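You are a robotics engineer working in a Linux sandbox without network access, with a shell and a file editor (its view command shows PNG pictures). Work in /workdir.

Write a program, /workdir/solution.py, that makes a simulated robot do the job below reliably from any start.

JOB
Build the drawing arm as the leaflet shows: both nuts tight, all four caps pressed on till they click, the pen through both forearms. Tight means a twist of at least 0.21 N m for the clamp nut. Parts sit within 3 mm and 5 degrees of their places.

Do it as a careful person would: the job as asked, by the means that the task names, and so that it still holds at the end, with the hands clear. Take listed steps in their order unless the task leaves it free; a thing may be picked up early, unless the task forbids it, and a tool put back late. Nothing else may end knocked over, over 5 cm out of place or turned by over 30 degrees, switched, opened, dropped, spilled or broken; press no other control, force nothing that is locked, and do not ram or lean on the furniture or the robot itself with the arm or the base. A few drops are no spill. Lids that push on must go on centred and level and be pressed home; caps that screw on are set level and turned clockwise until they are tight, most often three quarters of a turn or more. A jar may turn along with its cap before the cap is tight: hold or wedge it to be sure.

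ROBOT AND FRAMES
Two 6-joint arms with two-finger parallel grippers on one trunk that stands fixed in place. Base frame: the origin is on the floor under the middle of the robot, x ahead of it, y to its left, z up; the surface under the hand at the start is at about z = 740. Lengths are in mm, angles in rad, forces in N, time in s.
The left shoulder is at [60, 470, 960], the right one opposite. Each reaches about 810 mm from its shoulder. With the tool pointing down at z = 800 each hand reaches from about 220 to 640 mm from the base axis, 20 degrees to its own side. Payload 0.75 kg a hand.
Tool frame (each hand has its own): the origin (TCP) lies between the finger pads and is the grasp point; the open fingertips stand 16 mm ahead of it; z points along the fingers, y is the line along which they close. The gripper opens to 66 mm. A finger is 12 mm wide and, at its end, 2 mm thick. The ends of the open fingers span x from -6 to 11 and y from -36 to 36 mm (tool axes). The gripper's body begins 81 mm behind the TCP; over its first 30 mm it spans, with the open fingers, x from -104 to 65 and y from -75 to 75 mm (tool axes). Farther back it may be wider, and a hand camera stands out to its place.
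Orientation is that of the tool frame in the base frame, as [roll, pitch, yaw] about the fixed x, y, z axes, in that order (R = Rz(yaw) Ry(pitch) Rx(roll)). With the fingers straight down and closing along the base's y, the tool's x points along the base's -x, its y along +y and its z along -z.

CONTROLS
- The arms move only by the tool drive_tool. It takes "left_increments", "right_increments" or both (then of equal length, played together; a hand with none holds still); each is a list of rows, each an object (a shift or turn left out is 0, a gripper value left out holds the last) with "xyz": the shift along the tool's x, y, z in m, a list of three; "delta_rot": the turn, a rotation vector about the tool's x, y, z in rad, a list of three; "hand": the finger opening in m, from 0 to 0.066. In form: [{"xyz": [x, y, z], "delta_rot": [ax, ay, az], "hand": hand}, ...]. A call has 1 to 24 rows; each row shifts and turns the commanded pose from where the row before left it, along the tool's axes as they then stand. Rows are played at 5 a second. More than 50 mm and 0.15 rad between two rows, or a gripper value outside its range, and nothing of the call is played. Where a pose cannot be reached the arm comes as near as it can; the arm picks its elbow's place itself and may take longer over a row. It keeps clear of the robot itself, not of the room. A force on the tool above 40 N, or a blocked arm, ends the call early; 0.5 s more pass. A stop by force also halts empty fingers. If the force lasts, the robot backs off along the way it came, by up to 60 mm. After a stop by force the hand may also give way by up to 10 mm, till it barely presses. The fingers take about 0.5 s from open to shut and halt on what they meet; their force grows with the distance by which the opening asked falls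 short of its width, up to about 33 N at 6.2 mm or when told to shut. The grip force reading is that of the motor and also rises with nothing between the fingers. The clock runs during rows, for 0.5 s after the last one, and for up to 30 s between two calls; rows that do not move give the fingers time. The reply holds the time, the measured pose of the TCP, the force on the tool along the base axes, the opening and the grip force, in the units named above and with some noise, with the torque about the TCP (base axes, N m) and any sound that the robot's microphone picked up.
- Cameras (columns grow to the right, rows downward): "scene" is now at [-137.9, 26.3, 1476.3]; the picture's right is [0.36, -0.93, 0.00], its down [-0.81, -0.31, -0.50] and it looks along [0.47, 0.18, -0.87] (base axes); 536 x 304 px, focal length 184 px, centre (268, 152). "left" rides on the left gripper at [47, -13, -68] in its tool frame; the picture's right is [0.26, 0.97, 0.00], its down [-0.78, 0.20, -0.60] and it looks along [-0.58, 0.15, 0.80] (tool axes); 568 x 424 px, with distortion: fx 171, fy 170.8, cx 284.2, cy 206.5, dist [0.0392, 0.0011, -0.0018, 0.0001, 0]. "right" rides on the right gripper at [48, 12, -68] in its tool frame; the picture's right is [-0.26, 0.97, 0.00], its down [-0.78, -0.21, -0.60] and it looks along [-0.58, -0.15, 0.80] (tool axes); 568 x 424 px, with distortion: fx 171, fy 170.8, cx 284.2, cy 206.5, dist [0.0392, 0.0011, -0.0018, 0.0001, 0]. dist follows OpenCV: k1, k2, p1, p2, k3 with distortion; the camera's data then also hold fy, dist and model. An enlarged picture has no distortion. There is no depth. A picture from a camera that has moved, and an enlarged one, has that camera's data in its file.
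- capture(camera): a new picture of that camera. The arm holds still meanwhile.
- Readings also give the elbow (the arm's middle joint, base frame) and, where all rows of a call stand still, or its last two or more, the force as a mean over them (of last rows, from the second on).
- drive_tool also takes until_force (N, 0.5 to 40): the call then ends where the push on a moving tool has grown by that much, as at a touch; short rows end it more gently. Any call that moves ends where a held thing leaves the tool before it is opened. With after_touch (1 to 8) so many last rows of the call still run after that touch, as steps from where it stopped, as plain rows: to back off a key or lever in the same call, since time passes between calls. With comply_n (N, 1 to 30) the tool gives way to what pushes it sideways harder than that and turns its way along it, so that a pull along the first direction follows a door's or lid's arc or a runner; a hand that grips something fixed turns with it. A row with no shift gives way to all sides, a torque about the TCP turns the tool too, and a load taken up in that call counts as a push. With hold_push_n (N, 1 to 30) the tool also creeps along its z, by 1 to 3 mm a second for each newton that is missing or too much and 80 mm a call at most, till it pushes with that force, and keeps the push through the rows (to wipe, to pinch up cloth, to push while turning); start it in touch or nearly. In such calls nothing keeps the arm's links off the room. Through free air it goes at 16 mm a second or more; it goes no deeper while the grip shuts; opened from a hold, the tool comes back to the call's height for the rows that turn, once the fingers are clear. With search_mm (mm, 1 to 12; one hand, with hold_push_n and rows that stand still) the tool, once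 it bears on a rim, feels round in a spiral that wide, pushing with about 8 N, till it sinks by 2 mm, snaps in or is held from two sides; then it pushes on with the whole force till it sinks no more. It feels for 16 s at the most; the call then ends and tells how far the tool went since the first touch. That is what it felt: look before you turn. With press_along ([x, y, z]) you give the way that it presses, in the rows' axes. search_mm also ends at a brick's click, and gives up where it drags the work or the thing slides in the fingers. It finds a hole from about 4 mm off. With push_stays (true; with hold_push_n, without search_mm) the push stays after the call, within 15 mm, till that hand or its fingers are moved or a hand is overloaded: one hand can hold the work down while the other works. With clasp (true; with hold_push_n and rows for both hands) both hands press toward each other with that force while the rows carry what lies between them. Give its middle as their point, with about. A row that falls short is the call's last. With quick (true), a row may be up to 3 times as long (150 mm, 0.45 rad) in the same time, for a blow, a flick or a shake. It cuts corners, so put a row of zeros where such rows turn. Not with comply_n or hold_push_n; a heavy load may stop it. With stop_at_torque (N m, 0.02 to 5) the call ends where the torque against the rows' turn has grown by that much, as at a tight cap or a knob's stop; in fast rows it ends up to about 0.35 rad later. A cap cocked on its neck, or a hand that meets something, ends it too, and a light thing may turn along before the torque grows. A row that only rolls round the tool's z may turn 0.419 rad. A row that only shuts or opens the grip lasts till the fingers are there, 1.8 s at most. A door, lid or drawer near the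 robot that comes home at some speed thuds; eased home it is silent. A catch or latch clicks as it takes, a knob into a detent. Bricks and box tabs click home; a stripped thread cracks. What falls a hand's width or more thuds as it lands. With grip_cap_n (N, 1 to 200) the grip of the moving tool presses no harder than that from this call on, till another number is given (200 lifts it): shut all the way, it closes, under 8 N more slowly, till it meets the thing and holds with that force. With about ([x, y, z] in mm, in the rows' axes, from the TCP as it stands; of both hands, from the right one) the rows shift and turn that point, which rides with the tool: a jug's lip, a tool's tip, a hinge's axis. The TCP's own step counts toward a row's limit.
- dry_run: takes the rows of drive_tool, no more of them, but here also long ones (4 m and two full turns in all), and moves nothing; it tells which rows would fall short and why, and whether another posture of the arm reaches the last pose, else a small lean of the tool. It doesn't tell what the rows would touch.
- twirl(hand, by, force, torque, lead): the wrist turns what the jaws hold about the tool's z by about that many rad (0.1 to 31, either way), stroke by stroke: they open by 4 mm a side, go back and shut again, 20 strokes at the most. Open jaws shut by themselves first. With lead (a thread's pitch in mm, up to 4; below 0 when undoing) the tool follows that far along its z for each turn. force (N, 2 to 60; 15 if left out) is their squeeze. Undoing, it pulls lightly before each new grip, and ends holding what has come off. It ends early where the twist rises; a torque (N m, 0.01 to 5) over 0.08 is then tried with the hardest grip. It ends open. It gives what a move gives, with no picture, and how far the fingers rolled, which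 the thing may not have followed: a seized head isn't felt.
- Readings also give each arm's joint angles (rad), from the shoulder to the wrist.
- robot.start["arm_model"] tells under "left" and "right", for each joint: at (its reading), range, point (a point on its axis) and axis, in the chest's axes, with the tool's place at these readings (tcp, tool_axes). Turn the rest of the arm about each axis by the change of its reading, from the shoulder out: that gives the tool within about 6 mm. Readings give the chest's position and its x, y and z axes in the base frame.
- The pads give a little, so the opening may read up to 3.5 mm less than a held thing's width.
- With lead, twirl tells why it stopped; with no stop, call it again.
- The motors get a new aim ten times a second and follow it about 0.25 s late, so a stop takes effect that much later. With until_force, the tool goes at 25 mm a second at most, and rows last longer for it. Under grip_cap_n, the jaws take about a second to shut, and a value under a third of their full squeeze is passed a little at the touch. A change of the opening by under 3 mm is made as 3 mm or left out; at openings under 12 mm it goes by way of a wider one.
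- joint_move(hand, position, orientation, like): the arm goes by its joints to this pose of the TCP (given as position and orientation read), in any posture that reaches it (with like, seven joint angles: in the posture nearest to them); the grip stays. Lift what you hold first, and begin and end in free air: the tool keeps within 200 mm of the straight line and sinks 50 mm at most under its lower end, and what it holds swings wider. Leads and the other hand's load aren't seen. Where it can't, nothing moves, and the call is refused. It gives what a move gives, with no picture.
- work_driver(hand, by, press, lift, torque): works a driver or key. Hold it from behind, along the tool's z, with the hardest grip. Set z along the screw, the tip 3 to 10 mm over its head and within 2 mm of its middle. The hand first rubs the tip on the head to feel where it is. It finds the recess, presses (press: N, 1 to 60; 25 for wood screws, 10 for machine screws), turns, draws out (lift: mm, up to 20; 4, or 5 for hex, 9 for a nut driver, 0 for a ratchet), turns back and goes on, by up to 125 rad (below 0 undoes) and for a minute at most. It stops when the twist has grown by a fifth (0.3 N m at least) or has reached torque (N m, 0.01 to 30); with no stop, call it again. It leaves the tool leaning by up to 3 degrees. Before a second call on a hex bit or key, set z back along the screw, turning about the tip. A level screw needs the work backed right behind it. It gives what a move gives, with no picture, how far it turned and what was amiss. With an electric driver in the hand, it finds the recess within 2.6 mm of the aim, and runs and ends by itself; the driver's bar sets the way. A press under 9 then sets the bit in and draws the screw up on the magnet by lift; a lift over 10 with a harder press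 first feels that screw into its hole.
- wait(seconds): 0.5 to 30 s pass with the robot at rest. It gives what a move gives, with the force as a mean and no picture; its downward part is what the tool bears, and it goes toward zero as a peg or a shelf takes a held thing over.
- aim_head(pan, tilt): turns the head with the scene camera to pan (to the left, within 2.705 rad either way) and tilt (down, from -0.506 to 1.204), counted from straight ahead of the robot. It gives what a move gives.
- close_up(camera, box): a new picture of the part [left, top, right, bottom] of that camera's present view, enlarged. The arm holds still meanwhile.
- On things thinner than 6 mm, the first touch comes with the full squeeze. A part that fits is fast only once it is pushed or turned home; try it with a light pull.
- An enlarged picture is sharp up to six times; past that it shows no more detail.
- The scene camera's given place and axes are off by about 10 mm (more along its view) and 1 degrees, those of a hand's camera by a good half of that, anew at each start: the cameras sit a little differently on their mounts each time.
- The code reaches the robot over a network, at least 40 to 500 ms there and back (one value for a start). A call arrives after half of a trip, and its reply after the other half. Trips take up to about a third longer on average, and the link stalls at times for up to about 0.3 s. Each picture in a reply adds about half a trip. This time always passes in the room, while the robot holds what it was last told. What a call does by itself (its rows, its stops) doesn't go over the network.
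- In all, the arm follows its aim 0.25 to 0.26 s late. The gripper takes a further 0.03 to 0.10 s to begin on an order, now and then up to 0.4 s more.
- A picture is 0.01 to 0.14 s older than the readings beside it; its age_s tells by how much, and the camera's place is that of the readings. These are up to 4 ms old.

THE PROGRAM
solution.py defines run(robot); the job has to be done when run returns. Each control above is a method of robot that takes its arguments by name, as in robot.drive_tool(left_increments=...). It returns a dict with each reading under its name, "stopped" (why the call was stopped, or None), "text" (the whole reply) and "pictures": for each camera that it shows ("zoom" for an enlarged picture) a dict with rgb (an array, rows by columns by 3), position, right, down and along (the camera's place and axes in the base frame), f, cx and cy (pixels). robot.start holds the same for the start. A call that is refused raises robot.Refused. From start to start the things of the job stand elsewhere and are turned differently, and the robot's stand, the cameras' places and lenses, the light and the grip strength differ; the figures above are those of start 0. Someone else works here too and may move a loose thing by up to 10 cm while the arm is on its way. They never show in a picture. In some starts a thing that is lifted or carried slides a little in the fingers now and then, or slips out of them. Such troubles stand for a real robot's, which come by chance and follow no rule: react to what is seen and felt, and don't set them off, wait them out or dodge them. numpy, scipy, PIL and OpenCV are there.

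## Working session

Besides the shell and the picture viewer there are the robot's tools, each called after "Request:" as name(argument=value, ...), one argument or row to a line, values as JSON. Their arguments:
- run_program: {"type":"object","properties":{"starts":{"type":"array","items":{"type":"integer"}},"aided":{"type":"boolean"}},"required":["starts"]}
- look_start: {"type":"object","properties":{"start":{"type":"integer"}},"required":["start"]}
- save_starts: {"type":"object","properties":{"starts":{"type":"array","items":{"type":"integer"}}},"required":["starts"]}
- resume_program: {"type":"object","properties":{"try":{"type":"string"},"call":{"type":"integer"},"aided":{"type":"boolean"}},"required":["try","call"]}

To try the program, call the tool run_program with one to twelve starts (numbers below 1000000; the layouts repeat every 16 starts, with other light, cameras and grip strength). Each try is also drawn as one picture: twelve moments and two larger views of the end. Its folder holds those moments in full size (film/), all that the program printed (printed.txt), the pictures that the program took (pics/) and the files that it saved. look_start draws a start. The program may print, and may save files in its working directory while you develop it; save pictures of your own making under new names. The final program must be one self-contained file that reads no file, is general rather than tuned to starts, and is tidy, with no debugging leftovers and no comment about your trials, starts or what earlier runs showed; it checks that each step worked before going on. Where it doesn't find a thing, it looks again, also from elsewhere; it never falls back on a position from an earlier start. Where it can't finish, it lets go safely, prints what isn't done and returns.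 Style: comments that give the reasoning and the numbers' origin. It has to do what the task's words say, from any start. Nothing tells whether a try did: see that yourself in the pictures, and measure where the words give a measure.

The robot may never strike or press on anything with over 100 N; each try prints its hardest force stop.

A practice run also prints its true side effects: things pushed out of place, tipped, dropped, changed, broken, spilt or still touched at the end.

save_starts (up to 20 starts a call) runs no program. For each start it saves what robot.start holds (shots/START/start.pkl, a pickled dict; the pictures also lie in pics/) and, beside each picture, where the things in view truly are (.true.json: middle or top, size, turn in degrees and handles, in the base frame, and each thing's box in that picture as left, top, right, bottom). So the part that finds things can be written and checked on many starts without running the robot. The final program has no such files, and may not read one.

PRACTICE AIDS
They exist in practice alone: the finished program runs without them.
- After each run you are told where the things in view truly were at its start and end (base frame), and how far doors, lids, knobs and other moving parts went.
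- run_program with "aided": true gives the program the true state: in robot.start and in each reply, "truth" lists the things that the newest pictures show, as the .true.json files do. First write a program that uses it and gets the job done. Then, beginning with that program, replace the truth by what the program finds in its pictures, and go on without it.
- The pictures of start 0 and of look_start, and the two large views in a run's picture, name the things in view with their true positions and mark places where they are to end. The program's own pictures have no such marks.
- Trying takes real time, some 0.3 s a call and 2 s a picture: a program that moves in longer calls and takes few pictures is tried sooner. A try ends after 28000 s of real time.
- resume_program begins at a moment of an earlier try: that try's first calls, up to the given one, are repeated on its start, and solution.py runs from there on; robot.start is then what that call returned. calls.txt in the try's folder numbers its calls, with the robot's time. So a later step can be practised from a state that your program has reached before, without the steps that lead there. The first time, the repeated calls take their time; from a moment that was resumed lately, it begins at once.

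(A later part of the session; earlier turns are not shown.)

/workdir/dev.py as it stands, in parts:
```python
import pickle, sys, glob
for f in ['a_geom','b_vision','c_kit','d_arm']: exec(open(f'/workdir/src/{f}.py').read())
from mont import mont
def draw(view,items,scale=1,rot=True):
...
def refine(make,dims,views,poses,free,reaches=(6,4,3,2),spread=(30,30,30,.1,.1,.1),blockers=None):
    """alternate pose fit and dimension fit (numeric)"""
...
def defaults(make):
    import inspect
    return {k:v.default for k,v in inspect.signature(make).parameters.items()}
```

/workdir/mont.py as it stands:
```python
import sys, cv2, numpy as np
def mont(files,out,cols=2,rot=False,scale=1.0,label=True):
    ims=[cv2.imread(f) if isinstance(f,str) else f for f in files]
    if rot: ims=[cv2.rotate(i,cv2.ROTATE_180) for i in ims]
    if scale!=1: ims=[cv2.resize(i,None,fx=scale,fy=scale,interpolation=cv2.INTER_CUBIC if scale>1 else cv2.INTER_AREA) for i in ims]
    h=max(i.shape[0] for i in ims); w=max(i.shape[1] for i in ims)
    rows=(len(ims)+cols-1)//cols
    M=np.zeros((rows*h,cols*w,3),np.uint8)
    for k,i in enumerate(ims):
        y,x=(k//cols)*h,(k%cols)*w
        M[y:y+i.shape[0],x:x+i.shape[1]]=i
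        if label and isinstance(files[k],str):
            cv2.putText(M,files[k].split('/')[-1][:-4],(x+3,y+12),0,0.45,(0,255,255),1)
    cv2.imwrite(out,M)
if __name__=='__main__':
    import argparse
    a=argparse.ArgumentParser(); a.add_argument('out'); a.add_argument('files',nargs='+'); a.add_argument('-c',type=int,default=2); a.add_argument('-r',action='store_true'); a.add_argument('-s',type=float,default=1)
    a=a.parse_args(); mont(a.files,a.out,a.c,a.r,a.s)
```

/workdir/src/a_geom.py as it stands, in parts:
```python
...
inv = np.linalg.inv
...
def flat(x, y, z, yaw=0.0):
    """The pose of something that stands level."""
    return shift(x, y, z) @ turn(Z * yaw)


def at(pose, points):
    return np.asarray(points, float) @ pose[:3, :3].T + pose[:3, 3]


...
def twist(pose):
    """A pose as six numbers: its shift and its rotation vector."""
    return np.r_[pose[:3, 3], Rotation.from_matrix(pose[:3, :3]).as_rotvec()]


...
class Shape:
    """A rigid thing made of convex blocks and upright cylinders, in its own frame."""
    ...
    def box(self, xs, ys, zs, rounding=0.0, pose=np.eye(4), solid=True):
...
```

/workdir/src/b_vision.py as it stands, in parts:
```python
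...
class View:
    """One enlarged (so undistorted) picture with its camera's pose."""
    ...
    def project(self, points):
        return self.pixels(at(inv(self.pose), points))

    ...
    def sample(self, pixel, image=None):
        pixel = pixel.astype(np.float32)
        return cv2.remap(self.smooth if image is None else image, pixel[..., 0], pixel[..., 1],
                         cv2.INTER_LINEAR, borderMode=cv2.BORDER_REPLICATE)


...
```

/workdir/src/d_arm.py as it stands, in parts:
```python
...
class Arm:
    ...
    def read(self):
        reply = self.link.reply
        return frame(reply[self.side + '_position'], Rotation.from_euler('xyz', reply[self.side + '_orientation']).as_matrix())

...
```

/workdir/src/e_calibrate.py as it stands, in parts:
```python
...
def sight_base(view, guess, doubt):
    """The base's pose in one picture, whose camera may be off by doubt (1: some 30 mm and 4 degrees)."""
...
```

Request:
run_program(
  starts=[0,4,9,13,3,7],
  aided=true,
)

```text
start 0: the program ran to its end; ended at 133 s after 60 calls; force stops 0; side effects: none; picture: runs/012_start0/film.png
truly, at the start (base frame, mm): drawing slate middle [365.0, 300.0, 761.0], turned -90.0 degrees; servo motor middle [291.0, 183.0, 780.0], turned -28.0 degrees; upper arm middle [485.0, 397.0, 768.0], turned -90.0 degrees; spacer ring middle [342.0, -90.0, 755.0], turned 53.0 degrees; footed forearm middle [565.0, 381.0, 775.0], turned -90.0 degrees; servo motor middle [363.0, -142.0, 780.0], turned -24.0 degrees; upper arm middle [430.0, 397.0, 768.0], turned -90.0 degrees; spacer ring middle [273.0, -289.0, 745.0], turned 17.0 degrees; plain forearm middle [495.0, -204.0, 763.0], turned -90.0 degrees; clamp bar middle [575.0, -190.0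, 762.0], turned -90.0 degrees; felt pen middle [574.0, -320.0, 802.0], turned -90.0 degrees; shaft cap middle [450.0, 209.0, 756.0], turned -135.0 degrees; elbow cap middle [271.0, -237.0, 747.0], turned 97.0 degrees; clamp nut middle [555.0, 287.0, 757.0], turned 26.0 degrees; shaft cap middle [382.0, 201.0, 756.0], turned 138.0 degrees; elbow cap middle [244.0, -318.0, 747.0], turned 75.0 degrees
truly, at the end (base frame, mm): drawing slate middle [365.0, 300.0, 761.0], turned -90.0 degrees; servo motor middle [291.0, 183.0, 780.0], turned -28.0 degrees; upper arm middle [485.0, 397.0, 768.0], turned -90.0 degrees; spacer ring middle [342.0, -90.0, 755.0], turned 53.0 degrees; footed forearm middle [565.0, 381.0, 775.0], turned -90.0 degrees; servo motor middle [363.0, -142.0, 780.0], turned -24.0 degrees; upper arm middle [430.0, 397.0, 768.0], turned -90.0 degrees; spacer ring middle [273.0, -289.0, 745.0], turned 17.0 degrees; plain forearm middle [495.0, -204.0, 763.0], turned -90.0 degrees; clamp bar middle [575.0, -190.0, 762.0], turned -90.0 degrees; shaft cap middle [450.0, 209.0, 756.0], turned -135.0 degrees; elbow cap middle [271.0, -237.0, 747.0], turned 97.0 degrees; clamp nut middle [555.0, 287.0, 757.0], turned 26.0 degrees; shaft cap middle [382.0, 201.0, 756.0], turned 138.0 degrees; elbow cap middle [244.0, -318.0, 747.0], turned 75.0 degrees; clamp nut middle [495.0, -320.0, 757.0], turned -90.0 degrees
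left [ 2.58 23.96 -5.46  3.18  7.16  0.77]
right [ 2.64 25.32 -3.48  2.3   3.68  4.08]
teal [ 12.96 470.67  40.95]
[464.83  40.05 760.34   0.17   0.29  -0.14] 0.9424424424424425
low 0.5393700787401575
[463.37  53.73 750.     0.     0.     0.44] [2.62 2.27 2.11 5.19 7.81 4.54 5.2  3.13 1.92 1.64 2.35 2.49 2.81 2.77 1.48 1.38 6.41 1.66 1.69]
[  4.51 -13.59   8.05 -37.63  51.95 -53.57] [-0.05  3.39  2.33 -0.11 -0.59 -0.07] [-12.86   4.82   0.93   0.31   0.77  -0.01]
[  7.04  -8.44   2.64   0.54  23.63 -58.33] [ 1.95 -4.51  0.15 -0.02  0.17 -0.23] [-7.96 -1.77  0.35 -0.12  0.47  0.01]

start 4: the program ran to its end; ended at 117 s after 58 calls; force stops 0; side effects: none; picture: runs/012_start4/film.png
truly, at the start (base frame, mm): drawing slate middle [415.0, 200.0, 761.0], turned -90.0 degrees; servo motor middle [488.0, 89.0, 780.0], turned -90.0 degrees; upper arm middle [535.0, 297.0, 768.0], turned -90.0 degrees; spacer ring middle [505.0, -199.0, 755.0], turned -91.0 degrees; footed forearm middle [615.0, 281.0, 775.0], turned -90.0 degrees; servo motor middle [284.0, -221.0, 750.0], turned -167.0 degrees; upper arm middle [480.0, 297.0, 768.0], turned -90.0 degrees; spacer ring middle [470.0, -350.0, 755.0], turned -90.0 degrees; plain forearm middle [545.0, -304.0, 763.0], turned -90.0 degrees; clamp bar middle [625.0, -290.0, 762.0], turned -90.0 degrees; felt pen middle [624.0, -420.0, 802.0], turned -90.0 degrees; shaft cap middle [519.0, 209.0, 756.0], turned -172.0 degrees; elbow cap middle [309.0, -350.0, 746.0], turned 136.0 degrees; clamp nut middle [562.0, 112.0, 757.0], turned -42.0 degrees; shaft cap middle [382.0, 84.0, 756.0], turned 67.0 degrees; elbow cap middle [457.0, -531.0, 746.0], turned 100.0 degrees
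truly, at the end (base frame, mm): drawing slate middle [415.0, 200.0, 761.0], turned -90.0 degrees; servo motor middle [488.0, 89.0, 780.0], turned -90.0 degrees; upper arm middle [535.0, 297.0, 768.0], turned -90.0 degrees; spacer ring middle [505.0, -199.0, 755.0], turned -91.0 degrees; footed forearm middle [615.0, 281.0, 775.0], turned -90.0 degrees; servo motor middle [284.0, -221.0, 750.0], turned -167.0 degrees; upper arm middle [480.0, 297.0, 768.0], turned -90.0 degrees; spacer ring middle [470.0, -350.0, 755.0], turned -90.0 degrees; plain forearm middle [545.0, -304.0, 763.0], turned -90.0 degrees; clamp bar middle [625.0, -290.0, 762.0], turned -90.0 degrees; felt pen middle [624.0, -420.0, 802.0], turned -90.0 degrees; shaft cap middle [519.0, 209.0, 756.0], turned -172.0 degrees; elbow cap middle [309.0, -350.0, 746.0], turned 136.0 degrees; clamp nut middle [562.0, 112.0, 757.0], turned -42.0 degrees; shaft cap middle [382.0, 84.0, 756.0], turned 67.0 degrees; elbow cap middle [457.0, -531.0, 746.0], turned 100.0 degrees
left [ 6.13 21.16 -3.35  1.48  5.6   1.45]
right [-0.4  19.85 -1.38  0.7   2.82 -1.02]
teal [ 12.35 540.01 -60.7 ]
[540.39 -61.04 752.44  -0.48  -0.53  -0.05] 0.9504504504504504
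[522.82 -58.71 750.     0.     0.    -0.99] [2.37 3.14 2.89 3.23 1.5  2.38 4.55 1.89 1.87 2.39 3.16 2.17 2.54 3.21 1.81 2.14 3.86 3.18 2.16 2.6 ]
[ 20.61  -4.5   -8.4   -7.92 -36.9    8.43] [-5.05  3.19 -6.27  0.29  0.29  0.19] [-9.22  3.3  -0.18  0.15  0.51 -0.03]
[-22.82   4.22   1.51  10.44  37.     8.36] [-1.63  4.35  3.19 -0.28 -0.47 -0.25] [ 3.87 -1.5   0.67 -0.05 -0.18 -0.03]

start 9: the program ran to its end; ended at 126 s after 58 calls; force stops 0; side effects: none; picture: runs/012_start9/film.png
truly, at the start (base frame, mm): drawing slate middle [365.0, 300.0, 761.0], turned -90.0 degrees; servo motor middle [264.0, 106.0, 775.0], turned 129.0 degrees; upper arm middle [485.0, 398.0, 768.0], turned -90.0 degrees; spacer ring middle [447.0, -223.0, 755.0], turned -128.0 degrees; footed forearm middle [565.0, 382.0, 775.0], turned -90.0 degrees; servo motor middle [300.0, -191.0, 780.0], turned 139.0 degrees; upper arm middle [430.0, 398.0, 768.0], turned -90.0 degrees; spacer ring middle [510.0, -409.0, 745.0], turned -164.0 degrees; plain forearm middle [495.0, -203.0, 763.0], turned -90.0 degrees; clamp bar middle [575.0, -190.0, 762.0], turned -90.0 degrees; felt pen middle [574.0, -320.0, 802.0], turned -90.0 degrees; shaft cap middle [417.0, 177.0, 756.0], turned 34.0 degrees; elbow cap middle [260.0, -298.0, 746.0], turned 32.0 degrees; clamp nut middle [520.0, 186.0, 757.0], turned 28.0 degrees; shaft cap middle [297.0, 266.0, 756.0], turned 108.0 degrees; elbow cap middle [353.0, -408.0, 746.0], turned 143.0 degrees
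truly, at the end (base frame, mm): drawing slate middle [365.0, 300.0, 761.0], turned -90.0 degrees; servo motor middle [264.0, 106.0, 775.0], turned 129.0 degrees; upper arm middle [485.0, 398.0, 768.0], turned -90.0 degrees; spacer ring middle [447.0, -223.0, 755.0], turned -128.0 degrees; footed forearm middle [565.0, 382.0, 775.0], turned -90.0 degrees; servo motor middle [300.0, -191.0, 780.0], turned 139.0 degrees; upper arm middle [430.0, 398.0, 768.0], turned -90.0 degrees; spacer ring middle [510.0, -409.0, 745.0], turned -164.0 degrees; plain forearm middle [495.0, -203.0, 763.0], turned -90.0 degrees; clamp bar middle [575.0, -190.0, 762.0], turned -90.0 degrees; shaft cap middle [417.0, 177.0, 756.0], turned 34.0 degrees; elbow cap middle [260.0, -298.0, 746.0], turned 32.0 degrees; clamp nut middle [520.0, 186.0, 757.0], turned 28.0 degrees; shaft cap middle [297.0, 266.0, 756.0], turned 108.0 degrees; elbow cap middle [353.0, -408.0, 746.0], turned 143.0 degrees; clamp nut middle [495.0, -320.0, 757.0], turned -90.0 degrees
left [ 2.51 21.56 -3.38 -1.17  2.84  4.23]
right [ 5.69 21.74 -2.11  0.55  3.65  4.09]
teal [  1.73 471.28  56.13]
[485.99  57.65 733.4    1.14  -0.07   1.18] 0.9394091136705057
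[472.9   51.54 750.     0.     0.     0.42] [1.95 3.21 3.16 3.14 1.75 3.46 3.44 2.04 3.72 2.59 1.43 2.48 2.26 1.91 1.56 2.48 1.45 7.06 2.88 2.01]
[-13.08   4.84  10.32  21.69  -2.44 -20.76] [ 2.77 -0.77 -9.06  0.23  0.08  0.19] [ 8.21 -1.06  2.12 -0.08 -0.46  0.02]
[ 18.68  -6.17  -2.45 -39.7  -18.52  37.24] [ 0.06  3.46 -2.37 -0.02  0.3   0.51] [-7.57 -2.65 -1.28 -0.14  0.42  0.03]

start 13: the program ran to its end; ended at 110 s after 57 calls; force stops 0; side effects: none; picture: runs/012_start13/film.png
truly, at the start (base frame, mm): drawing slate middle [465.0, 100.0, 761.0], turned -90.0 degrees; servo motor middle [460.0, -3.0, 780.0], turned -20.0 degrees; upper arm middle [585.0, 197.0, 768.0], turned -90.0 degrees; spacer ring middle [475.0, -322.0, 755.0], turned 110.0 degrees; footed forearm middle [665.0, 181.0, 775.0], turned -90.0 degrees; servo motor middle [394.0, -236.0, 780.0], turned -172.0 degrees; upper arm middle [530.0, 197.0, 768.0], turned -90.0 degrees; spacer ring middle [520.0, -450.0, 755.0], turned -90.0 degrees; plain forearm middle [595.0, -404.0, 763.0], turned -90.0 degrees; clamp bar middle [675.0, -390.0, 762.0], turned -90.0 degrees; felt pen middle [674.0, -520.0, 802.0], turned -90.0 degrees; shaft cap middle [545.0, 14.0, 756.0], turned 113.0 degrees; elbow cap middle [455.0, -450.0, 756.0], turned -90.0 degrees; clamp nut middle [655.0, 48.0, 757.0], turned -178.0 degrees; shaft cap middle [406.0, -26.0, 756.0], turned -48.0 degrees; elbow cap middle [357.0, -454.0, 746.0], turned 72.0 degrees
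truly, at the end (base frame, mm): drawing slate middle [465.0, 100.0, 761.0], turned -90.0 degrees; servo motor middle [460.0, -3.0, 780.0], turned -20.0 degrees; upper arm middle [585.0, 197.0, 768.0], turned -90.0 degrees; spacer ring middle [475.0, -322.0, 755.0], turned 110.0 degrees; footed forearm middle [665.0, 181.0, 775.0], turned -90.0 degrees; servo motor middle [394.0, -236.0, 780.0], turned -172.0 degrees; upper arm middle [530.0, 197.0, 768.0], turned -90.0 degrees; spacer ring middle [520.0, -450.0, 755.0], turned -90.0 degrees; plain forearm middle [595.0, -404.0, 763.0], turned -90.0 degrees; clamp bar middle [675.0, -390.0, 762.0], turned -90.0 degrees; felt pen middle [674.0, -520.0, 802.0], turned -90.0 degrees; shaft cap middle [545.0, 14.0, 756.0], turned 113.0 degrees; elbow cap middle [455.0, -450.0, 756.0], turned -90.0 degrees; clamp nut middle [655.0, 48.0, 757.0], turned -178.0 degrees; shaft cap middle [406.0, -26.0, 756.0], turned -48.0 degrees; elbow cap middle [357.0, -454.0, 746.0], turned 72.0 degrees
left [ 3.96 19.77 -1.02  1.13  0.56  7.48]
right [ 4.77 21.35 -6.19 -1.42  7.85  3.32]
teal [  20.68  599.48 -148.71]
[ 589.57 -147.05  762.44   -0.68   -1.1     0.49] 0.9423503325942351
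[ 573.84 -149.38  750.      0.      0.      0.1 ] [2.12 1.68 2.32 2.01 1.36 2.85 1.83 1.12 5.16 1.84 1.12 4.19 1.63 1.65 2.13 1.38 2.44 2.25 2.96 1.91]
[-15.54  -4.62   0.08  41.02  -0.1   22.17] [ 3.36 -5.03  0.23  0.8   0.17 -0.07] [-5.53 -0.29  2.56 -0.11  0.35  0.02]
[-4.5   4.68 -3.71 20.09 -1.34 -6.07] [ 0.36  2.29 -0.72 -0.44  0.31  0.17] [ 3.26 -0.92  0.37  0.04 -0.19 -0.01]

start 3: the program ran to its end; ended at 118 s after 58 calls; force stops 0; side effects: none; picture: runs/012_start3/film.png
truly, at the start (base frame, mm): drawing slate middle [415.0, 150.0, 761.0], turned -90.0 degrees; servo motor middle [553.0, 158.0, 780.0], turned -152.0 degrees; upper arm middle [535.0, 247.0, 768.0], turned -90.0 degrees; spacer ring middle [317.0, -227.0, 745.0], turned -12.0 degrees; footed forearm middle [615.0, 231.0, 775.0], turned -90.0 degrees; servo motor middle [419.0, -283.0, 780.0], turned -115.0 degrees; upper arm middle [480.0, 247.0, 768.0], turned -90.0 degrees; spacer ring middle [470.0, -400.0, 755.0], turned -90.0 degrees; plain forearm middle [545.0, -354.0, 763.0], turned -90.0 degrees; clamp bar middle [625.0, -340.0, 762.0], turned -90.0 degrees; felt pen middle [624.0, -470.0, 802.0], turned -90.0 degrees; shaft cap middle [363.0, 178.0, 756.0], turned 0.0 degrees; elbow cap middle [447.0, -559.0, 746.0], turned 5.0 degrees; clamp nut middle [612.0, 60.0, 757.0], turned -173.0 degrees; shaft cap middle [483.0, 33.0, 756.0], turned 125.0 degrees; elbow cap middle [322.0, -452.0, 747.0], turned -89.0 degrees
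truly, at the end (base frame, mm): drawing slate middle [415.0, 150.0, 761.0], turned -90.0 degrees; servo motor middle [553.0, 158.0, 780.0], turned -152.0 degrees; upper arm middle [535.0, 247.0, 768.0], turned -90.0 degrees; spacer ring middle [317.0, -227.0, 745.0], turned -12.0 degrees; footed forearm middle [615.0, 231.0, 775.0], turned -90.0 degrees; servo motor middle [419.0, -283.0, 780.0], turned -115.0 degrees; upper arm middle [480.0, 247.0, 768.0], turned -90.0 degrees; spacer ring middle [470.0, -400.0, 755.0], turned -90.0 degrees; plain forearm middle [545.0, -354.0, 763.0], turned -90.0 degrees; clamp bar middle [625.0, -340.0, 762.0], turned -90.0 degrees; felt pen middle [624.0, -470.0, 802.0], turned -90.0 degrees; shaft cap middle [363.0, 178.0, 756.0], turned 0.0 degrees; elbow cap middle [447.0, -559.0, 746.0], turned 5.0 degrees; clamp nut middle [612.0, 60.0, 757.0], turned -173.0 degrees; shaft cap middle [483.0, 33.0, 756.0], turned 125.0 degrees; elbow cap middle [322.0, -452.0, 747.0], turned -89.0 degrees
left [ 5.48 23.21 -2.54  0.15  5.58  3.92]
right [ 6.09 24.23 -3.    0.3   4.03  4.51]
teal [  3.25 520.65 -95.33]
[533.52 -97.12 737.72   0.25   0.01   0.66] 0.9389021479713604
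[525.11 -96.89 750.     0.     0.     0.26] [3.19 1.43 3.4  1.18 0.99 1.43 1.25 2.78 1.76 1.65 2.86 1.7  2.8  2.41 2.72 1.64 3.02 1.75 2.32 3.64]
[  4.58  -2.09  -3.2  -32.37   5.8  -18.56] [ 8.03 -3.53 -5.37  0.26  0.41  0.38] [-3.61  2.84 -0.87  0.18  0.21 -0.01]
[ -2.17  -5.83  -4.25  18.62 -16.6  -66.67] [  1.39  -2.71 -11.12   0.02  -0.03  -0.41] [-8.33  1.95  1.79  0.1   0.5  -0.  ]

start 7: the program ran to its end; ended at 146 s after 61 calls; force stops 0; side effects: none; picture: runs/012_start7/film.png
truly, at the start (base frame, mm): drawing slate middle [415.0, 250.0, 761.0], turned -90.0 degrees; servo motor middle [456.0, 150.0, 780.0], turned -118.0 degrees; upper arm middle [535.0, 347.0, 768.0], turned -90.0 degrees; spacer ring middle [514.0, -156.0, 755.0], turned -3.0 degrees; footed forearm middle [615.0, 331.0, 775.0], turned -90.0 degrees; servo motor middle [345.0, -142.0, 780.0], turned 44.0 degrees; upper arm middle [480.0, 347.0, 768.0], turned -90.0 degrees; spacer ring middle [564.0, -459.0, 745.0], turned 87.0 degrees; plain forearm middle [545.0, -254.0, 763.0], turned -90.0 degrees; clamp bar middle [625.0, -240.0, 762.0], turned -90.0 degrees; felt pen middle [624.0, -370.0, 802.0], turned -90.0 degrees; shaft cap middle [358.0, 135.0, 756.0], turned -33.0 degrees; elbow cap middle [475.0, -493.0, 746.0], turned 84.0 degrees; clamp nut middle [634.0, 134.0, 757.0], turned -134.0 degrees; shaft cap middle [377.0, -31.0, 756.0], turned -65.0 degrees; elbow cap middle [359.0, -454.0, 746.0], turned -44.0 degrees
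truly, at the end (base frame, mm): drawing slate middle [415.0, 250.0, 761.0], turned -90.0 degrees; servo motor middle [456.0, 150.0, 780.0], turned -118.0 degrees; upper arm middle [535.0, 347.0, 768.0], turned -90.0 degrees; spacer ring middle [514.0, -156.0, 755.0], turned -3.0 degrees; footed forearm middle [615.0, 331.0, 775.0], turned -90.0 degrees; servo motor middle [345.0, -142.0, 780.0], turned 44.0 degrees; upper arm middle [480.0, 347.0, 768.0], turned -90.0 degrees; spacer ring middle [564.0, -459.0, 745.0], turned 87.0 degrees; plain forearm middle [545.0, -254.0, 763.0], turned -90.0 degrees; clamp bar middle [625.0, -240.0, 762.0], turned -90.0 degrees; shaft cap middle [358.0, 135.0, 756.0], turned -33.0 degrees; elbow cap middle [475.0, -493.0, 746.0], turned 84.0 degrees; clamp nut middle [634.0, 134.0, 757.0], turned -134.0 degrees; shaft cap middle [377.0, -31.0, 756.0], turned -65.0 degrees; elbow cap middle [359.0, -454.0, 746.0], turned -44.0 degrees; clamp nut middle [545.0, -370.0, 757.0], turned -90.0 degrees
left [ 1.82 22.07 -3.07  2.66  2.57 -1.97]
right [ 4.89 19.69 -0.92  2.8   2.78  3.09]
teal [  6.76 500.6    8.55]
[503.45   8.33 749.53   0.04   0.71   0.33] 0.9376869391824526
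[523.7   -6.62 750.     0.     0.    -0.57] [ 1.76  1.23  1.78  3.19  1.99  1.65  1.86  2.51  3.13  3.69  2.91  2.9   3.89  2.54  1.17  2.1  18.01  5.4   2.96  2.54]
[ 10.63  -3.38  -6.72  -1.39 -19.67  -1.88] [-3.39  0.88  5.77  0.2  -0.15 -0.06] [-7.05 -0.79  0.7  -0.01  0.4  -0.02]
[  4.97  -8.56   0.01 -53.09  21.08 -13.23] [  7.28  -2.34 -10.85   0.06  -0.08  -0.23] [-8.08 -6.23 -1.75 -0.42  0.48  0.01]
```

```bash
cd /workdir; for d in runs/012*; do echo $d; cat $d/printed.txt; done
```

```text
runs/012_start0
left [ 2.58 23.96 -5.46  3.18  7.16  0.77]
right [ 2.64 25.32 -3.48  2.3   3.68  4.08]
teal [ 12.96 470.67  40.95]
[464.83  40.05 760.34   0.17   0.29  -0.14] 0.9424424424424425
low 0.5393700787401575
[463.37  53.73 750.     0.     0.     0.44] [2.62 2.27 2.11 5.19 7.81 4.54 5.2  3.13 1.92 1.64 2.35 2.49 2.81 2.77 1.48 1.38 6.41 1.66 1.69]
[  4.51 -13.59   8.05 -37.63  51.95 -53.57] [-0.05  3.39  2.33 -0.11 -0.59 -0.07] [-12.86   4.82   0.93   0.31   0.77  -0.01]
[  7.04  -8.44   2.64   0.54  23.63 -58.33] [ 1.95 -4.51  0.15 -0.02  0.17 -0.23] [-7.96 -1.77  0.35 -0.12  0.47  0.01]
runs/012_start13
left [ 3.96 19.77 -1.02  1.13  0.56  7.48]
right [ 4.77 21.35 -6.19 -1.42  7.85  3.32]
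teal [  20.68  599.48 -148.71]
[ 589.57 -147.05  762.44   -0.68   -1.1     0.49] 0.9423503325942351
[ 573.84 -149.38  750.      0.      0.      0.1 ] [2.12 1.68 2.32 2.01 1.36 2.85 1.83 1.12 5.16 1.84 1.12 4.19 1.63 1.65 2.13 1.38 2.44 2.25 2.96 1.91]
[-15.54  -4.62   0.08  41.02  -0.1   22.17] [ 3.36 -5.03  0.23  0.8   0.17 -0.07] [-5.53 -0.29  2.56 -0.11  0.35  0.02]
[-4.5   4.68 -3.71 20.09 -1.34 -6.07] [ 0.36  2.29 -0.72 -0.44  0.31  0.17] [ 3.26 -0.92  0.37  0.04 -0.19 -0.01]
runs/012_start3
left [ 5.48 23.21 -2.54  0.15  5.58  3.92]
right [ 6.09 24.23 -3.    0.3   4.03  4.51]
teal [  3.25 520.65 -95.33]
[533.52 -97.12 737.72   0.25   0.01   0.66] 0.9389021479713604
[525.11 -96.89 750.     0.     0.     0.26] [3.19 1.43 3.4  1.18 0.99 1.43 1.25 2.78 1.76 1.65 2.86 1.7  2.8  2.41 2.72 1.64 3.02 1.75 2.32 3.64]
[  4.58  -2.09  -3.2  -32.37   5.8  -18.56] [ 8.03 -3.53 -5.37  0.26  0.41  0.38] [-3.61  2.84 -0.87  0.18  0.21 -0.01]
[ -2.17  -5.83  -4.25  18.62 -16.6  -66.67] [  1.39  -2.71 -11.12   0.02  -0.03  -0.41] [-8.33  1.95  1.79  0.1   0.5  -0.  ]
runs/012_start4
left [ 6.13 21.16 -3.35  1.48  5.6   1.45]
right [-0.4  19.85 -1.38  0.7   2.82 -1.02]
teal [ 12.35 540.01 -60.7 ]
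[540.39 -61.04 752.44  -0.48  -0.53  -0.05] 0.9504504504504504
[522.82 -58.71 750.     0.     0.    -0.99] [2.37 3.14 2.89 3.23 1.5  2.38 4.55 1.89 1.87 2.39 3.16 2.17 2.54 3.21 1.81 2.14 3.86 3.18 2.16 2.6 ]
[ 20.61  -4.5   -8.4   -7.92 -36.9    8.43] [-5.05  3.19 -6.27  0.29  0.29  0.19] [-9.22  3.3  -0.18  0.15  0.51 -0.03]
[-22.82   4.22   1.51  10.44  37.     8.36] [-1.63  4.35  3.19 -0.28 -0.47 -0.25] [ 3.87 -1.5   0.67 -0.05 -0.18 -0.03]
runs/012_start7
left [ 1.82 22.07 -3.07  2.66  2.57 -1.97]
right [ 4.89 19.69 -0.92  2.8   2.78  3.09]
teal [  6.76 500.6    8.55]
[503.45   8.33 749.53   0.04   0.71   0.33] 0.9376869391824526
[523.7   -6.62 750.     0.     0.    -0.57] [ 1.76  1.23  1.78  3.19  1.99  1.65  1.86  2.51  3.13  3.69  2.91  2.9   3.89  2.54  1.17  2.1  18.01  5.4   2.96  2.54]
[ 10.63  -3.38  -6.72  -1.39 -19.67  -1.88] [-3.39  0.88  5.77  0.2  -0.15 -0.06] [-7.05 -0.79  0.7  -0.01  0.4  -0.02]
[  4.97  -8.56   0.01 -53.09  21.08 -13.23] [  7.28  -2.34 -10.85   0.06  -0.08  -0.23] [-8.08 -6.23 -1.75 -0.42  0.48  0.01]
runs/012_start9
left [ 2.51 21.56 -3.38 -1.17  2.84  4.23]
right [ 5.69 21.74 -2.11  0.55  3.65  4.09]
teal [  1.73 471.28  56.13]
[485.99  57.65 733.4    1.14  -0.07   1.18] 0.9394091136705057
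[472.9   51.54 750.     0.     0.     0.42] [1.95 3.21 3.16 3.14 1.75 3.46 3.44 2.04 3.72 2.59 1.43 2.48 2.26 1.91 1.56 2.48 1.45 7.06 2.88 2.01]
[-13.08   4.84  10.32  21.69  -2.44 -20.76] [ 2.77 -0.77 -9.06  0.23  0.08  0.19] [ 8.21 -1.06  2.12 -0.08 -0.46  0.02]
[ 18.68  -6.17  -2.45 -39.7  -18.52  37.24] [ 0.06  3.46 -2.37 -0.02  0.3   0.51] [-7.57 -2.65 -1.28 -0.14  0.42  0.03]
```

```bash
cd /workdir; python3 -c "
from dev import *
ims=[]
for n in (0,4,9):
    D=pickle.load(open(f'runs/012_start{n}/log.pkl','rb'))
    ims+=[D['tiles'][k][0]['rgb'][...,::-1].copy() for k in (4,3,2,7,6,5)]
print(ims[0].shape,D['tiles'][2][0]['f'])
mont(ims,'v/a.png',3)
"
```

```text
(304, 536, 3) 1232.5
```

View /workdir/v/a.png

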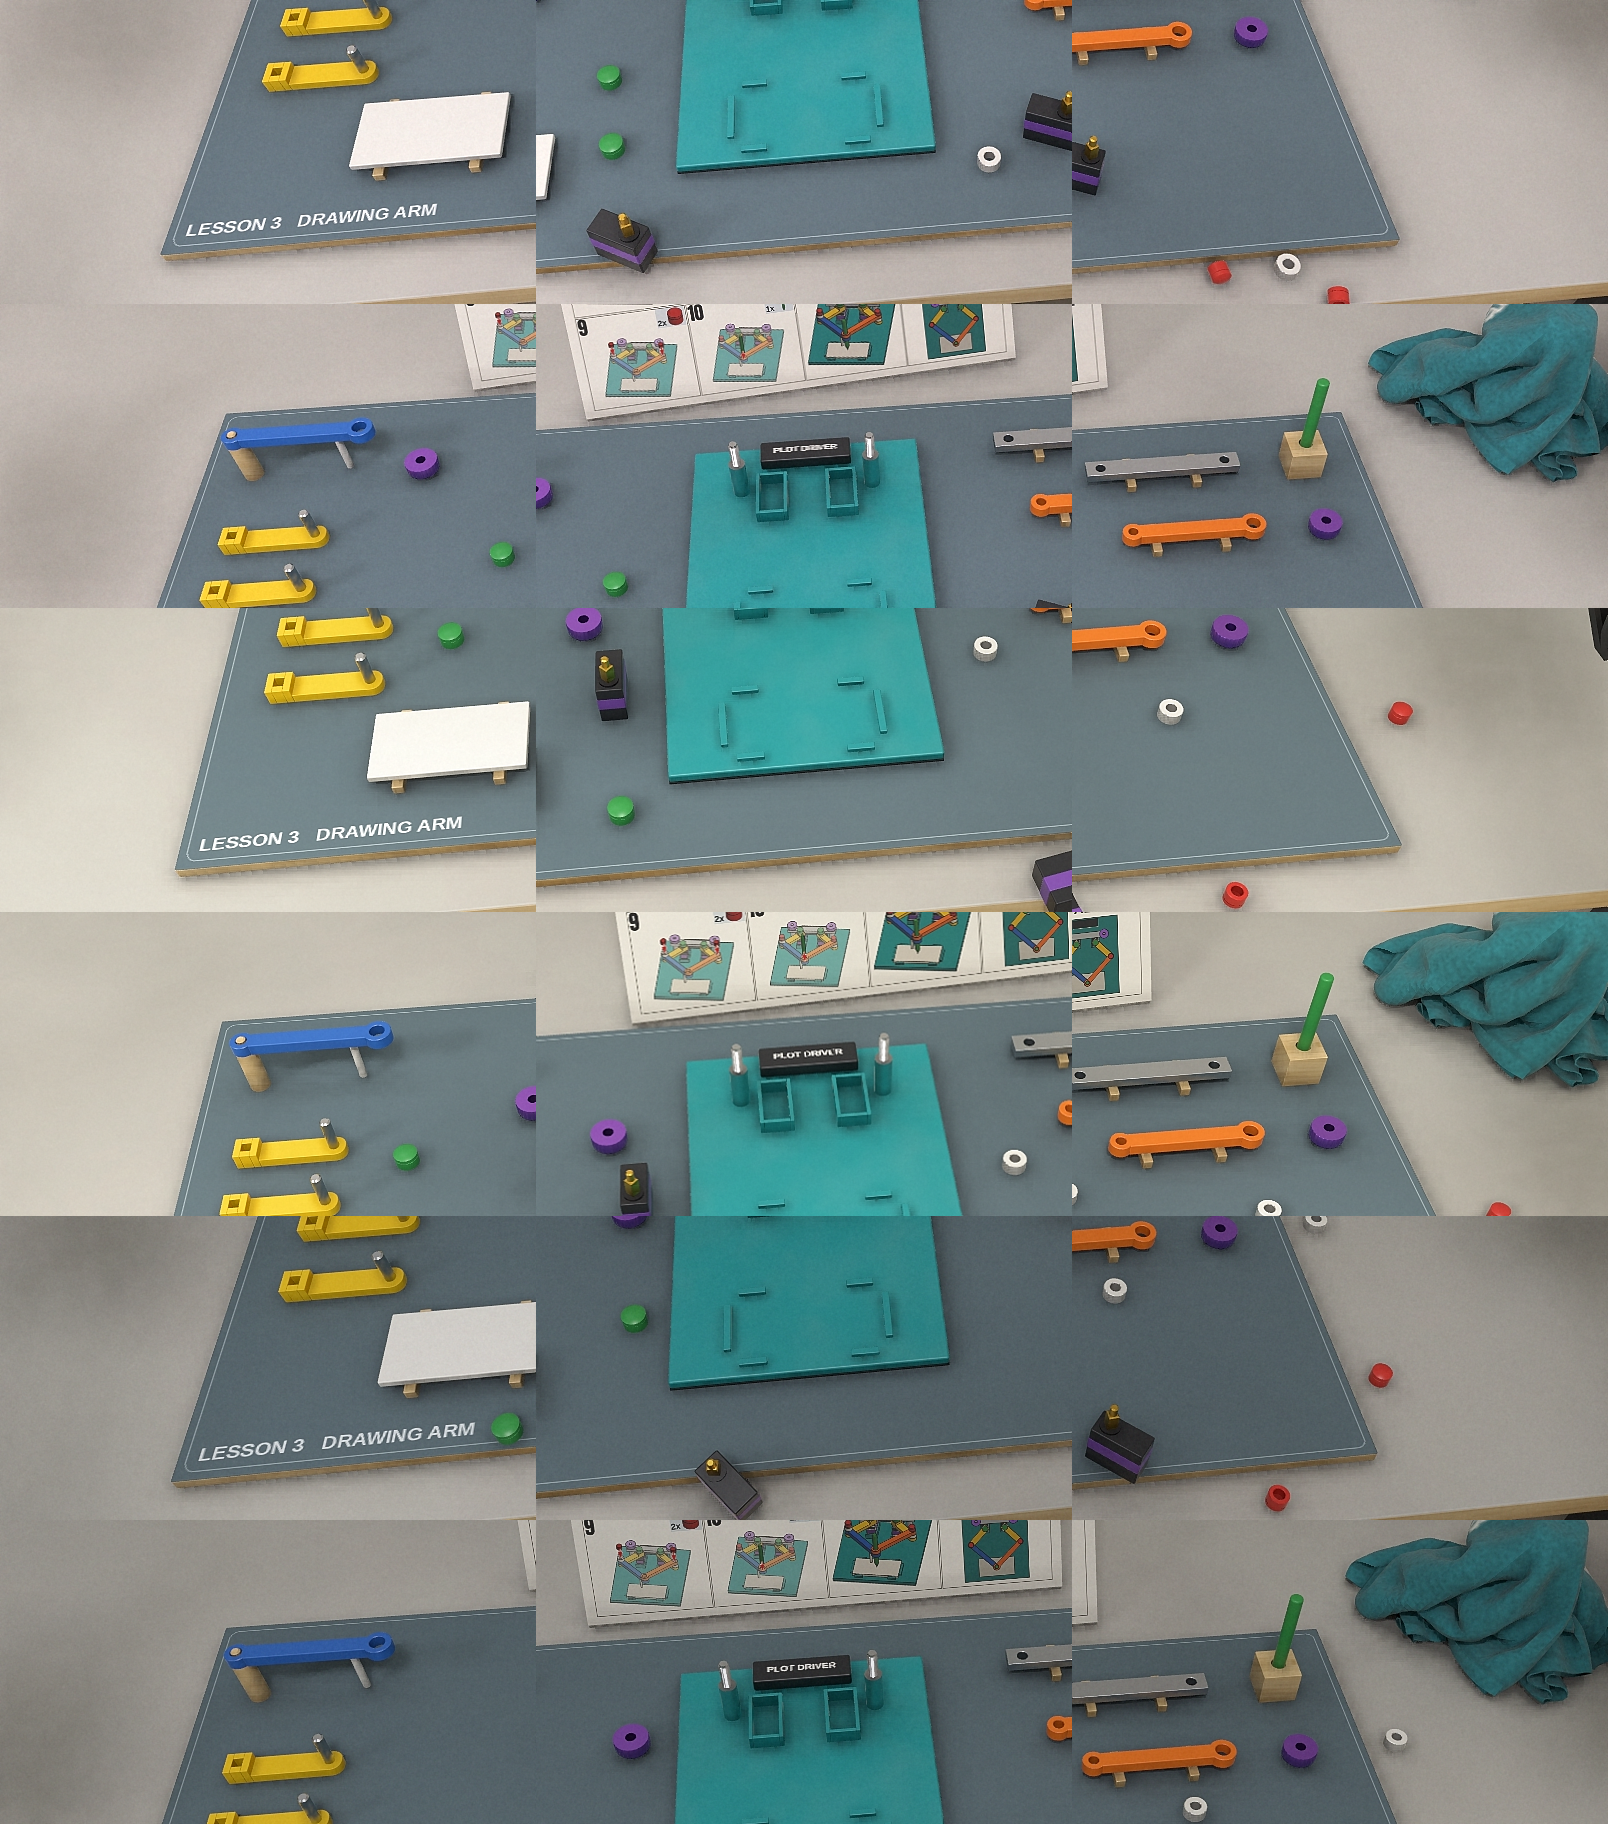

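```bash
cd /workdir
cat >> src/b_vision.py <<'E'


def stitch(pictures):
    """One picture from enlarged ones that a camera took without moving."""
    f = min(picture['f'] for picture in pictures)
    spans = np.array([(np.array([[0, 0], p['rgb'].shape[1::-1]]) - [p['cx'], p['cy']]) * f / p['f'] for p in pictures])
    centre, size = -spans[:, 0].min(0), (spans[:, 1].max(0) - spans[:, 0].min(0)).astype(int)
    rgb = np.zeros((size[1], size[0], 3), np.uint8)
    for p in pictures:
        scale = f / p['f']
        warp = np.c_[scale * np.eye(2), centre - scale * np.array([p['cx'], p['cy']])]
        cv2.warpAffine(p['rgb'], warp, tuple(size), rgb, borderMode=cv2.BORDER_TRANSPARENT)
    return {**pictures[0], 'rgb': rgb, 'f': f, 'cx': centre[0], 'cy': centre[1]}
E
sed -i "s/\['a_geom','b_vision','c_kit','d_arm'\]: exec(open(f'\/workdir\/src\/{f}.py').read())/sorted(glob.glob('\/workdir\/src\/*.py')): exec(compile(open(f).read(),f,'exec'))/" dev.py; head -3 dev.py
cat > an9.py <<'E'
from dev import *
np.set_printoptions(suppress=True,linewidth=200,precision=2)
def mat(a=-187,b=158,w=410): return Shape(4).box((a,b),(-w,w),(-10,0))
ims=[]
for n in (0,3,4,7,9,13):
    D=pickle.load(open(f'runs/012_start{n}/log.pkl','rb'))
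    v=View(stitch([t[0] for t in D['tiles'][2:]])); vb=View(D['tiles'][1][0])
    seen,share,_=sight_base(vb,flat(*D['base'][:3,3]),.5)
    v.pose=D['base']@inv(seen)@v.pose
    print(n,v.size,share,end=' ')
    dims,poses=refine(mat,defaults(mat),[v],[D['base']],['a','b','w'],reaches=(20,16,12,8,4,3),spread=(.01,1,.3,.01,.01,.01))
    print(twist(inv(D['base'])@poses[0])*[1,1,1,57,57,57])
    if n in(3,13): ims.append(draw(v,[(mat(**dims),poses[0])],rot=False))
    ref=np.median(v.sample(v.project(at(D['base'],[[x,y,0] for x in(-150,-100,0,100) for y in(-150,-120,120,150)]))[None])[0],0)
    print('   mat',ref)
    gain=np.array([105,125,140])/ref
    T={t['name']+str(np.round(t['middle'][:2],-1)):t for _,tr in D['tiles'] for t in tr if 'middle' in t}
    base0=np.array([t['middle'] for t in T.values() if t['name']=='clamp bar'][0])[:2]-[102.5,-240]
    s='   '
    for t in T.values():
        if t['name'] in('drawing arm leaflet',): continue
        p=np.r_[np.array(t['middle'][:2])-base0,t['middle'][2]-750]
        if t['name']=='footed forearm': p[2]=48
        if t['name']=='upper arm': p[2]=8
        if t['name'] in('spacer ring','clamp nut'): p+=[0,7,5]
        c=v.sample(v.project(at(D['base'],p))[None,None])[0,0]*gain
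        h=cv2.cvtColor((c/255).astype(np.float32)[None,None],cv2.COLOR_RGB2HSV)[0,0]
        s+=f"{t['name'].split()[0][:5]+t['name'].split()[-1][:3]} {h[0]:.0f}/{h[1]:.2f}/{h[2]:.2f}; "
    print(s)
mont(ims,'v/a.png',1)
E
python3 an9.py
```

```text
import pickle, sys, glob
for f in sorted(glob.glob('/workdir/src/*.py')): exec(compile(open(f).read(),f,'exec'))
from mont import mont
0 [1539  577] 0.9434434434434434 a=-183.43(0.11) b=165.48(0.20) w=407.85(0.11)
[-0.24 16.93  2.42 -0.1  -0.16  0.02]
   mat [101.94 115.53 124.52]Traceback (most recent call last):
  File "/workdir/an9.py", line 18, in <module>
    base0=np.array([t['middle'] for t in T.values() if t['name']=='clamp bar'][0])[:2]-[102.5,-240]
                   ~~~~~~~~~~~~~~~~~~~~~~~~~~~~~~~~~~~~~~~~~~~~~~~~~~~~~~~~~~~^^^
IndexError: list index out of range
```

View /workdir/v/a.png

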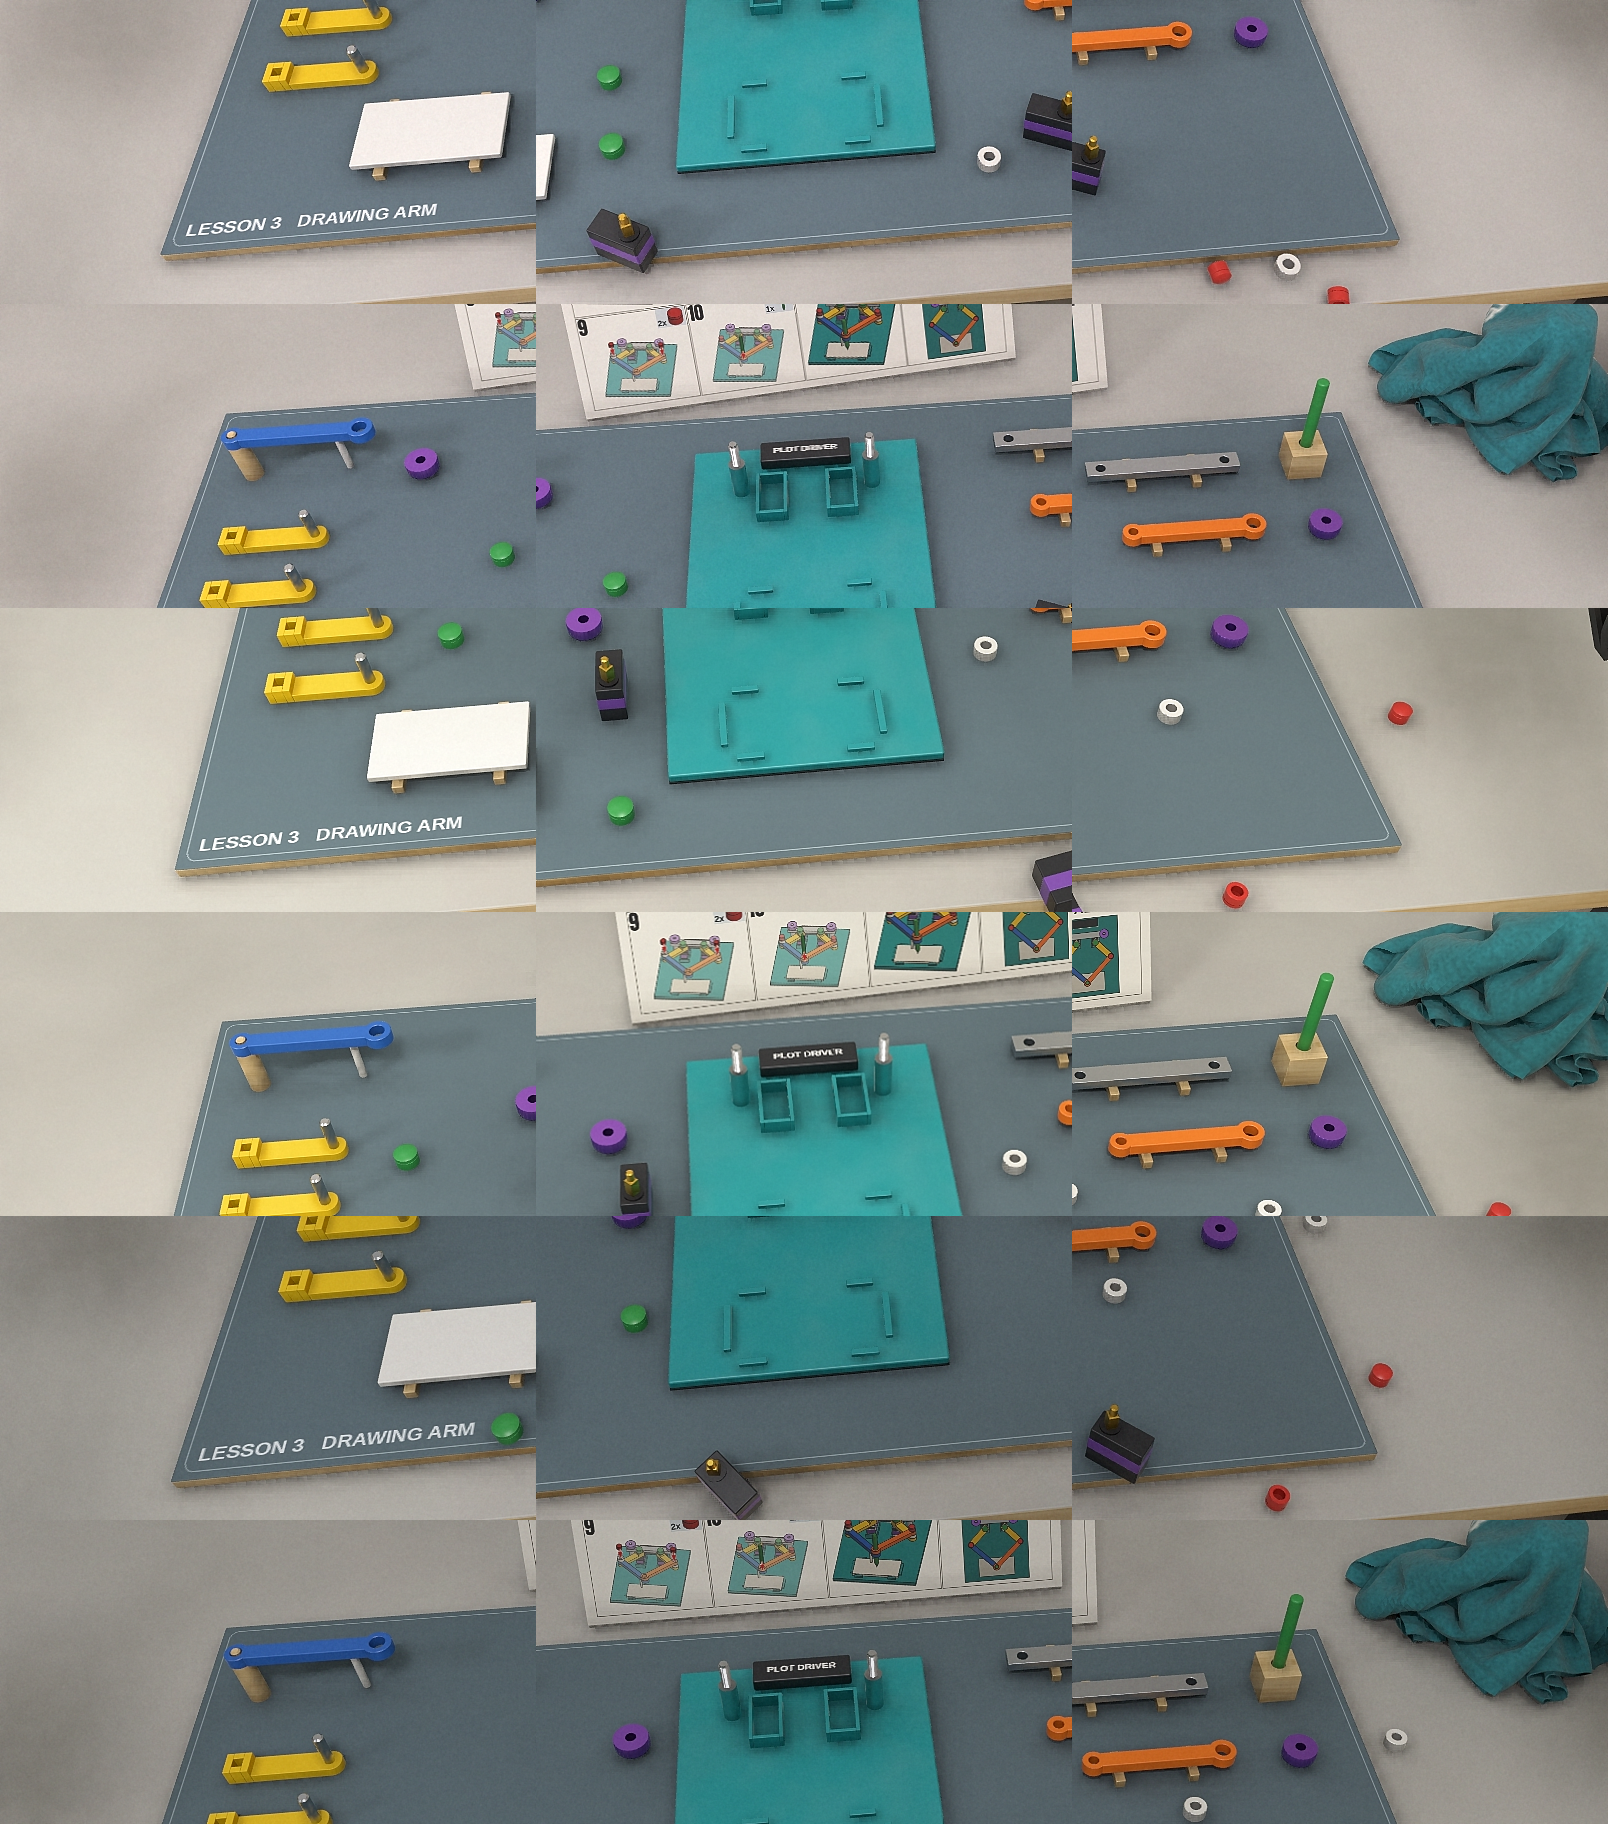

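```bash
cd /workdir; python3 - <<'E'
s=open('an9.py').read()
s=s.replace("""    base0=np.array([t['middle'] for t in T.values() if t['name']=='clamp bar'][0])[:2]-[102.5,-240]
""","""    base0=np.array(BOARD[n])+[7.5,0]
""").replace("ims=[]\n","ims=[]\n").replace("""T={t['name']+str(np.round(t['middle'][:2],-1)):t for _,tr in D['tiles'] for t in tr if 'middle' in t}""","""T={t['name']+str(np.round(t['middle'][:2],-1)):t for _,tr in D['tiles']+[(0,D['start']['truth'])] for t in tr if 'middle' in t}""").replace("def mat(a=-187,b=158,w=410): return Shape(4).box((a,b),(-w,w),(-10,0))","def mat(a=-183,b=165,w=425,w2=391): return Shape(4).box((a,b),(-w2,w),(-10,0))").replace("['a','b','w']","['a','b','w','w2']").replace("(.01,1,.3,","(.01,.01,.3,").replace("(20,16,12,8,4,3)","(16,12,8,8,4,3)")
open('an9.py','w').write(s)
E
cat >> dev.py <<'E'
BOARD={**{k:(465,50) for k in(0,6,9,11)},1:(465,0),2:(465,0),3:(515,-100),4:(515,-50),5:(465,-50),14:(465,-50),7:(515,0),10:(515,0),8:(465,-100),12:(415,-100),13:(565,-150),15:(565,-50)}
E
python3 an9.py
```

```text
0 [1539  577] 0.9434434434434434 a=-182.43(0.11) b=167.70(0.20) w=425.26(0.16) w2=391.29(0.18)
[-0.    0.    0.15  0.07 -0.14  0.12]
   mat [101.94 115.53 124.52]
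   
3 [1670  602] 0.9389021479713604 a=-179.97(0.13) b=164.88(0.21) w=425.94(0.11) w2=390.77(0.23)
[-0.    0.01  1.4  -1.07 -1.14 -0.61]
   mat [105.48 125.56 133.94]
   
4 [1619  586] 0.9504504504504504 a=-181.16(0.13) b=165.96(0.21) w=425.49(0.13) w2=390.70(0.19)
[-0.   -0.    0.37 -0.48 -0.59 -0.25]
   mat [106.75 123.44 126.56]
   
7 [1542  571] 0.9362232187344295 a=-181.41(0.12) b=167.43(0.21) w=425.16(0.15) w2=390.33(0.19)
[-0.02  0.01  1.82 -0.32 -0.9  -0.08]
   mat [ 90.14 110.34 119.46]
   
9 [1667  613] 0.9389083625438157 a=-182.45(0.11) b=167.37(0.19) w=425.72(0.15) w2=390.86(0.19)
[-0.   -0.    0.41 -0.07 -0.04  0.06]
   mat [ 81.71  94.17 100.64]
   
13 [1695  592] 0.9419068736141907 a=-181.61(0.15) b=166.02(0.23) w=425.89(0.09) w2=388.92(0.23)
[-0.   -0.    1.24 -0.06 -0.19 -0.03]
   mat [103.98 117.1  120.62]
   
```

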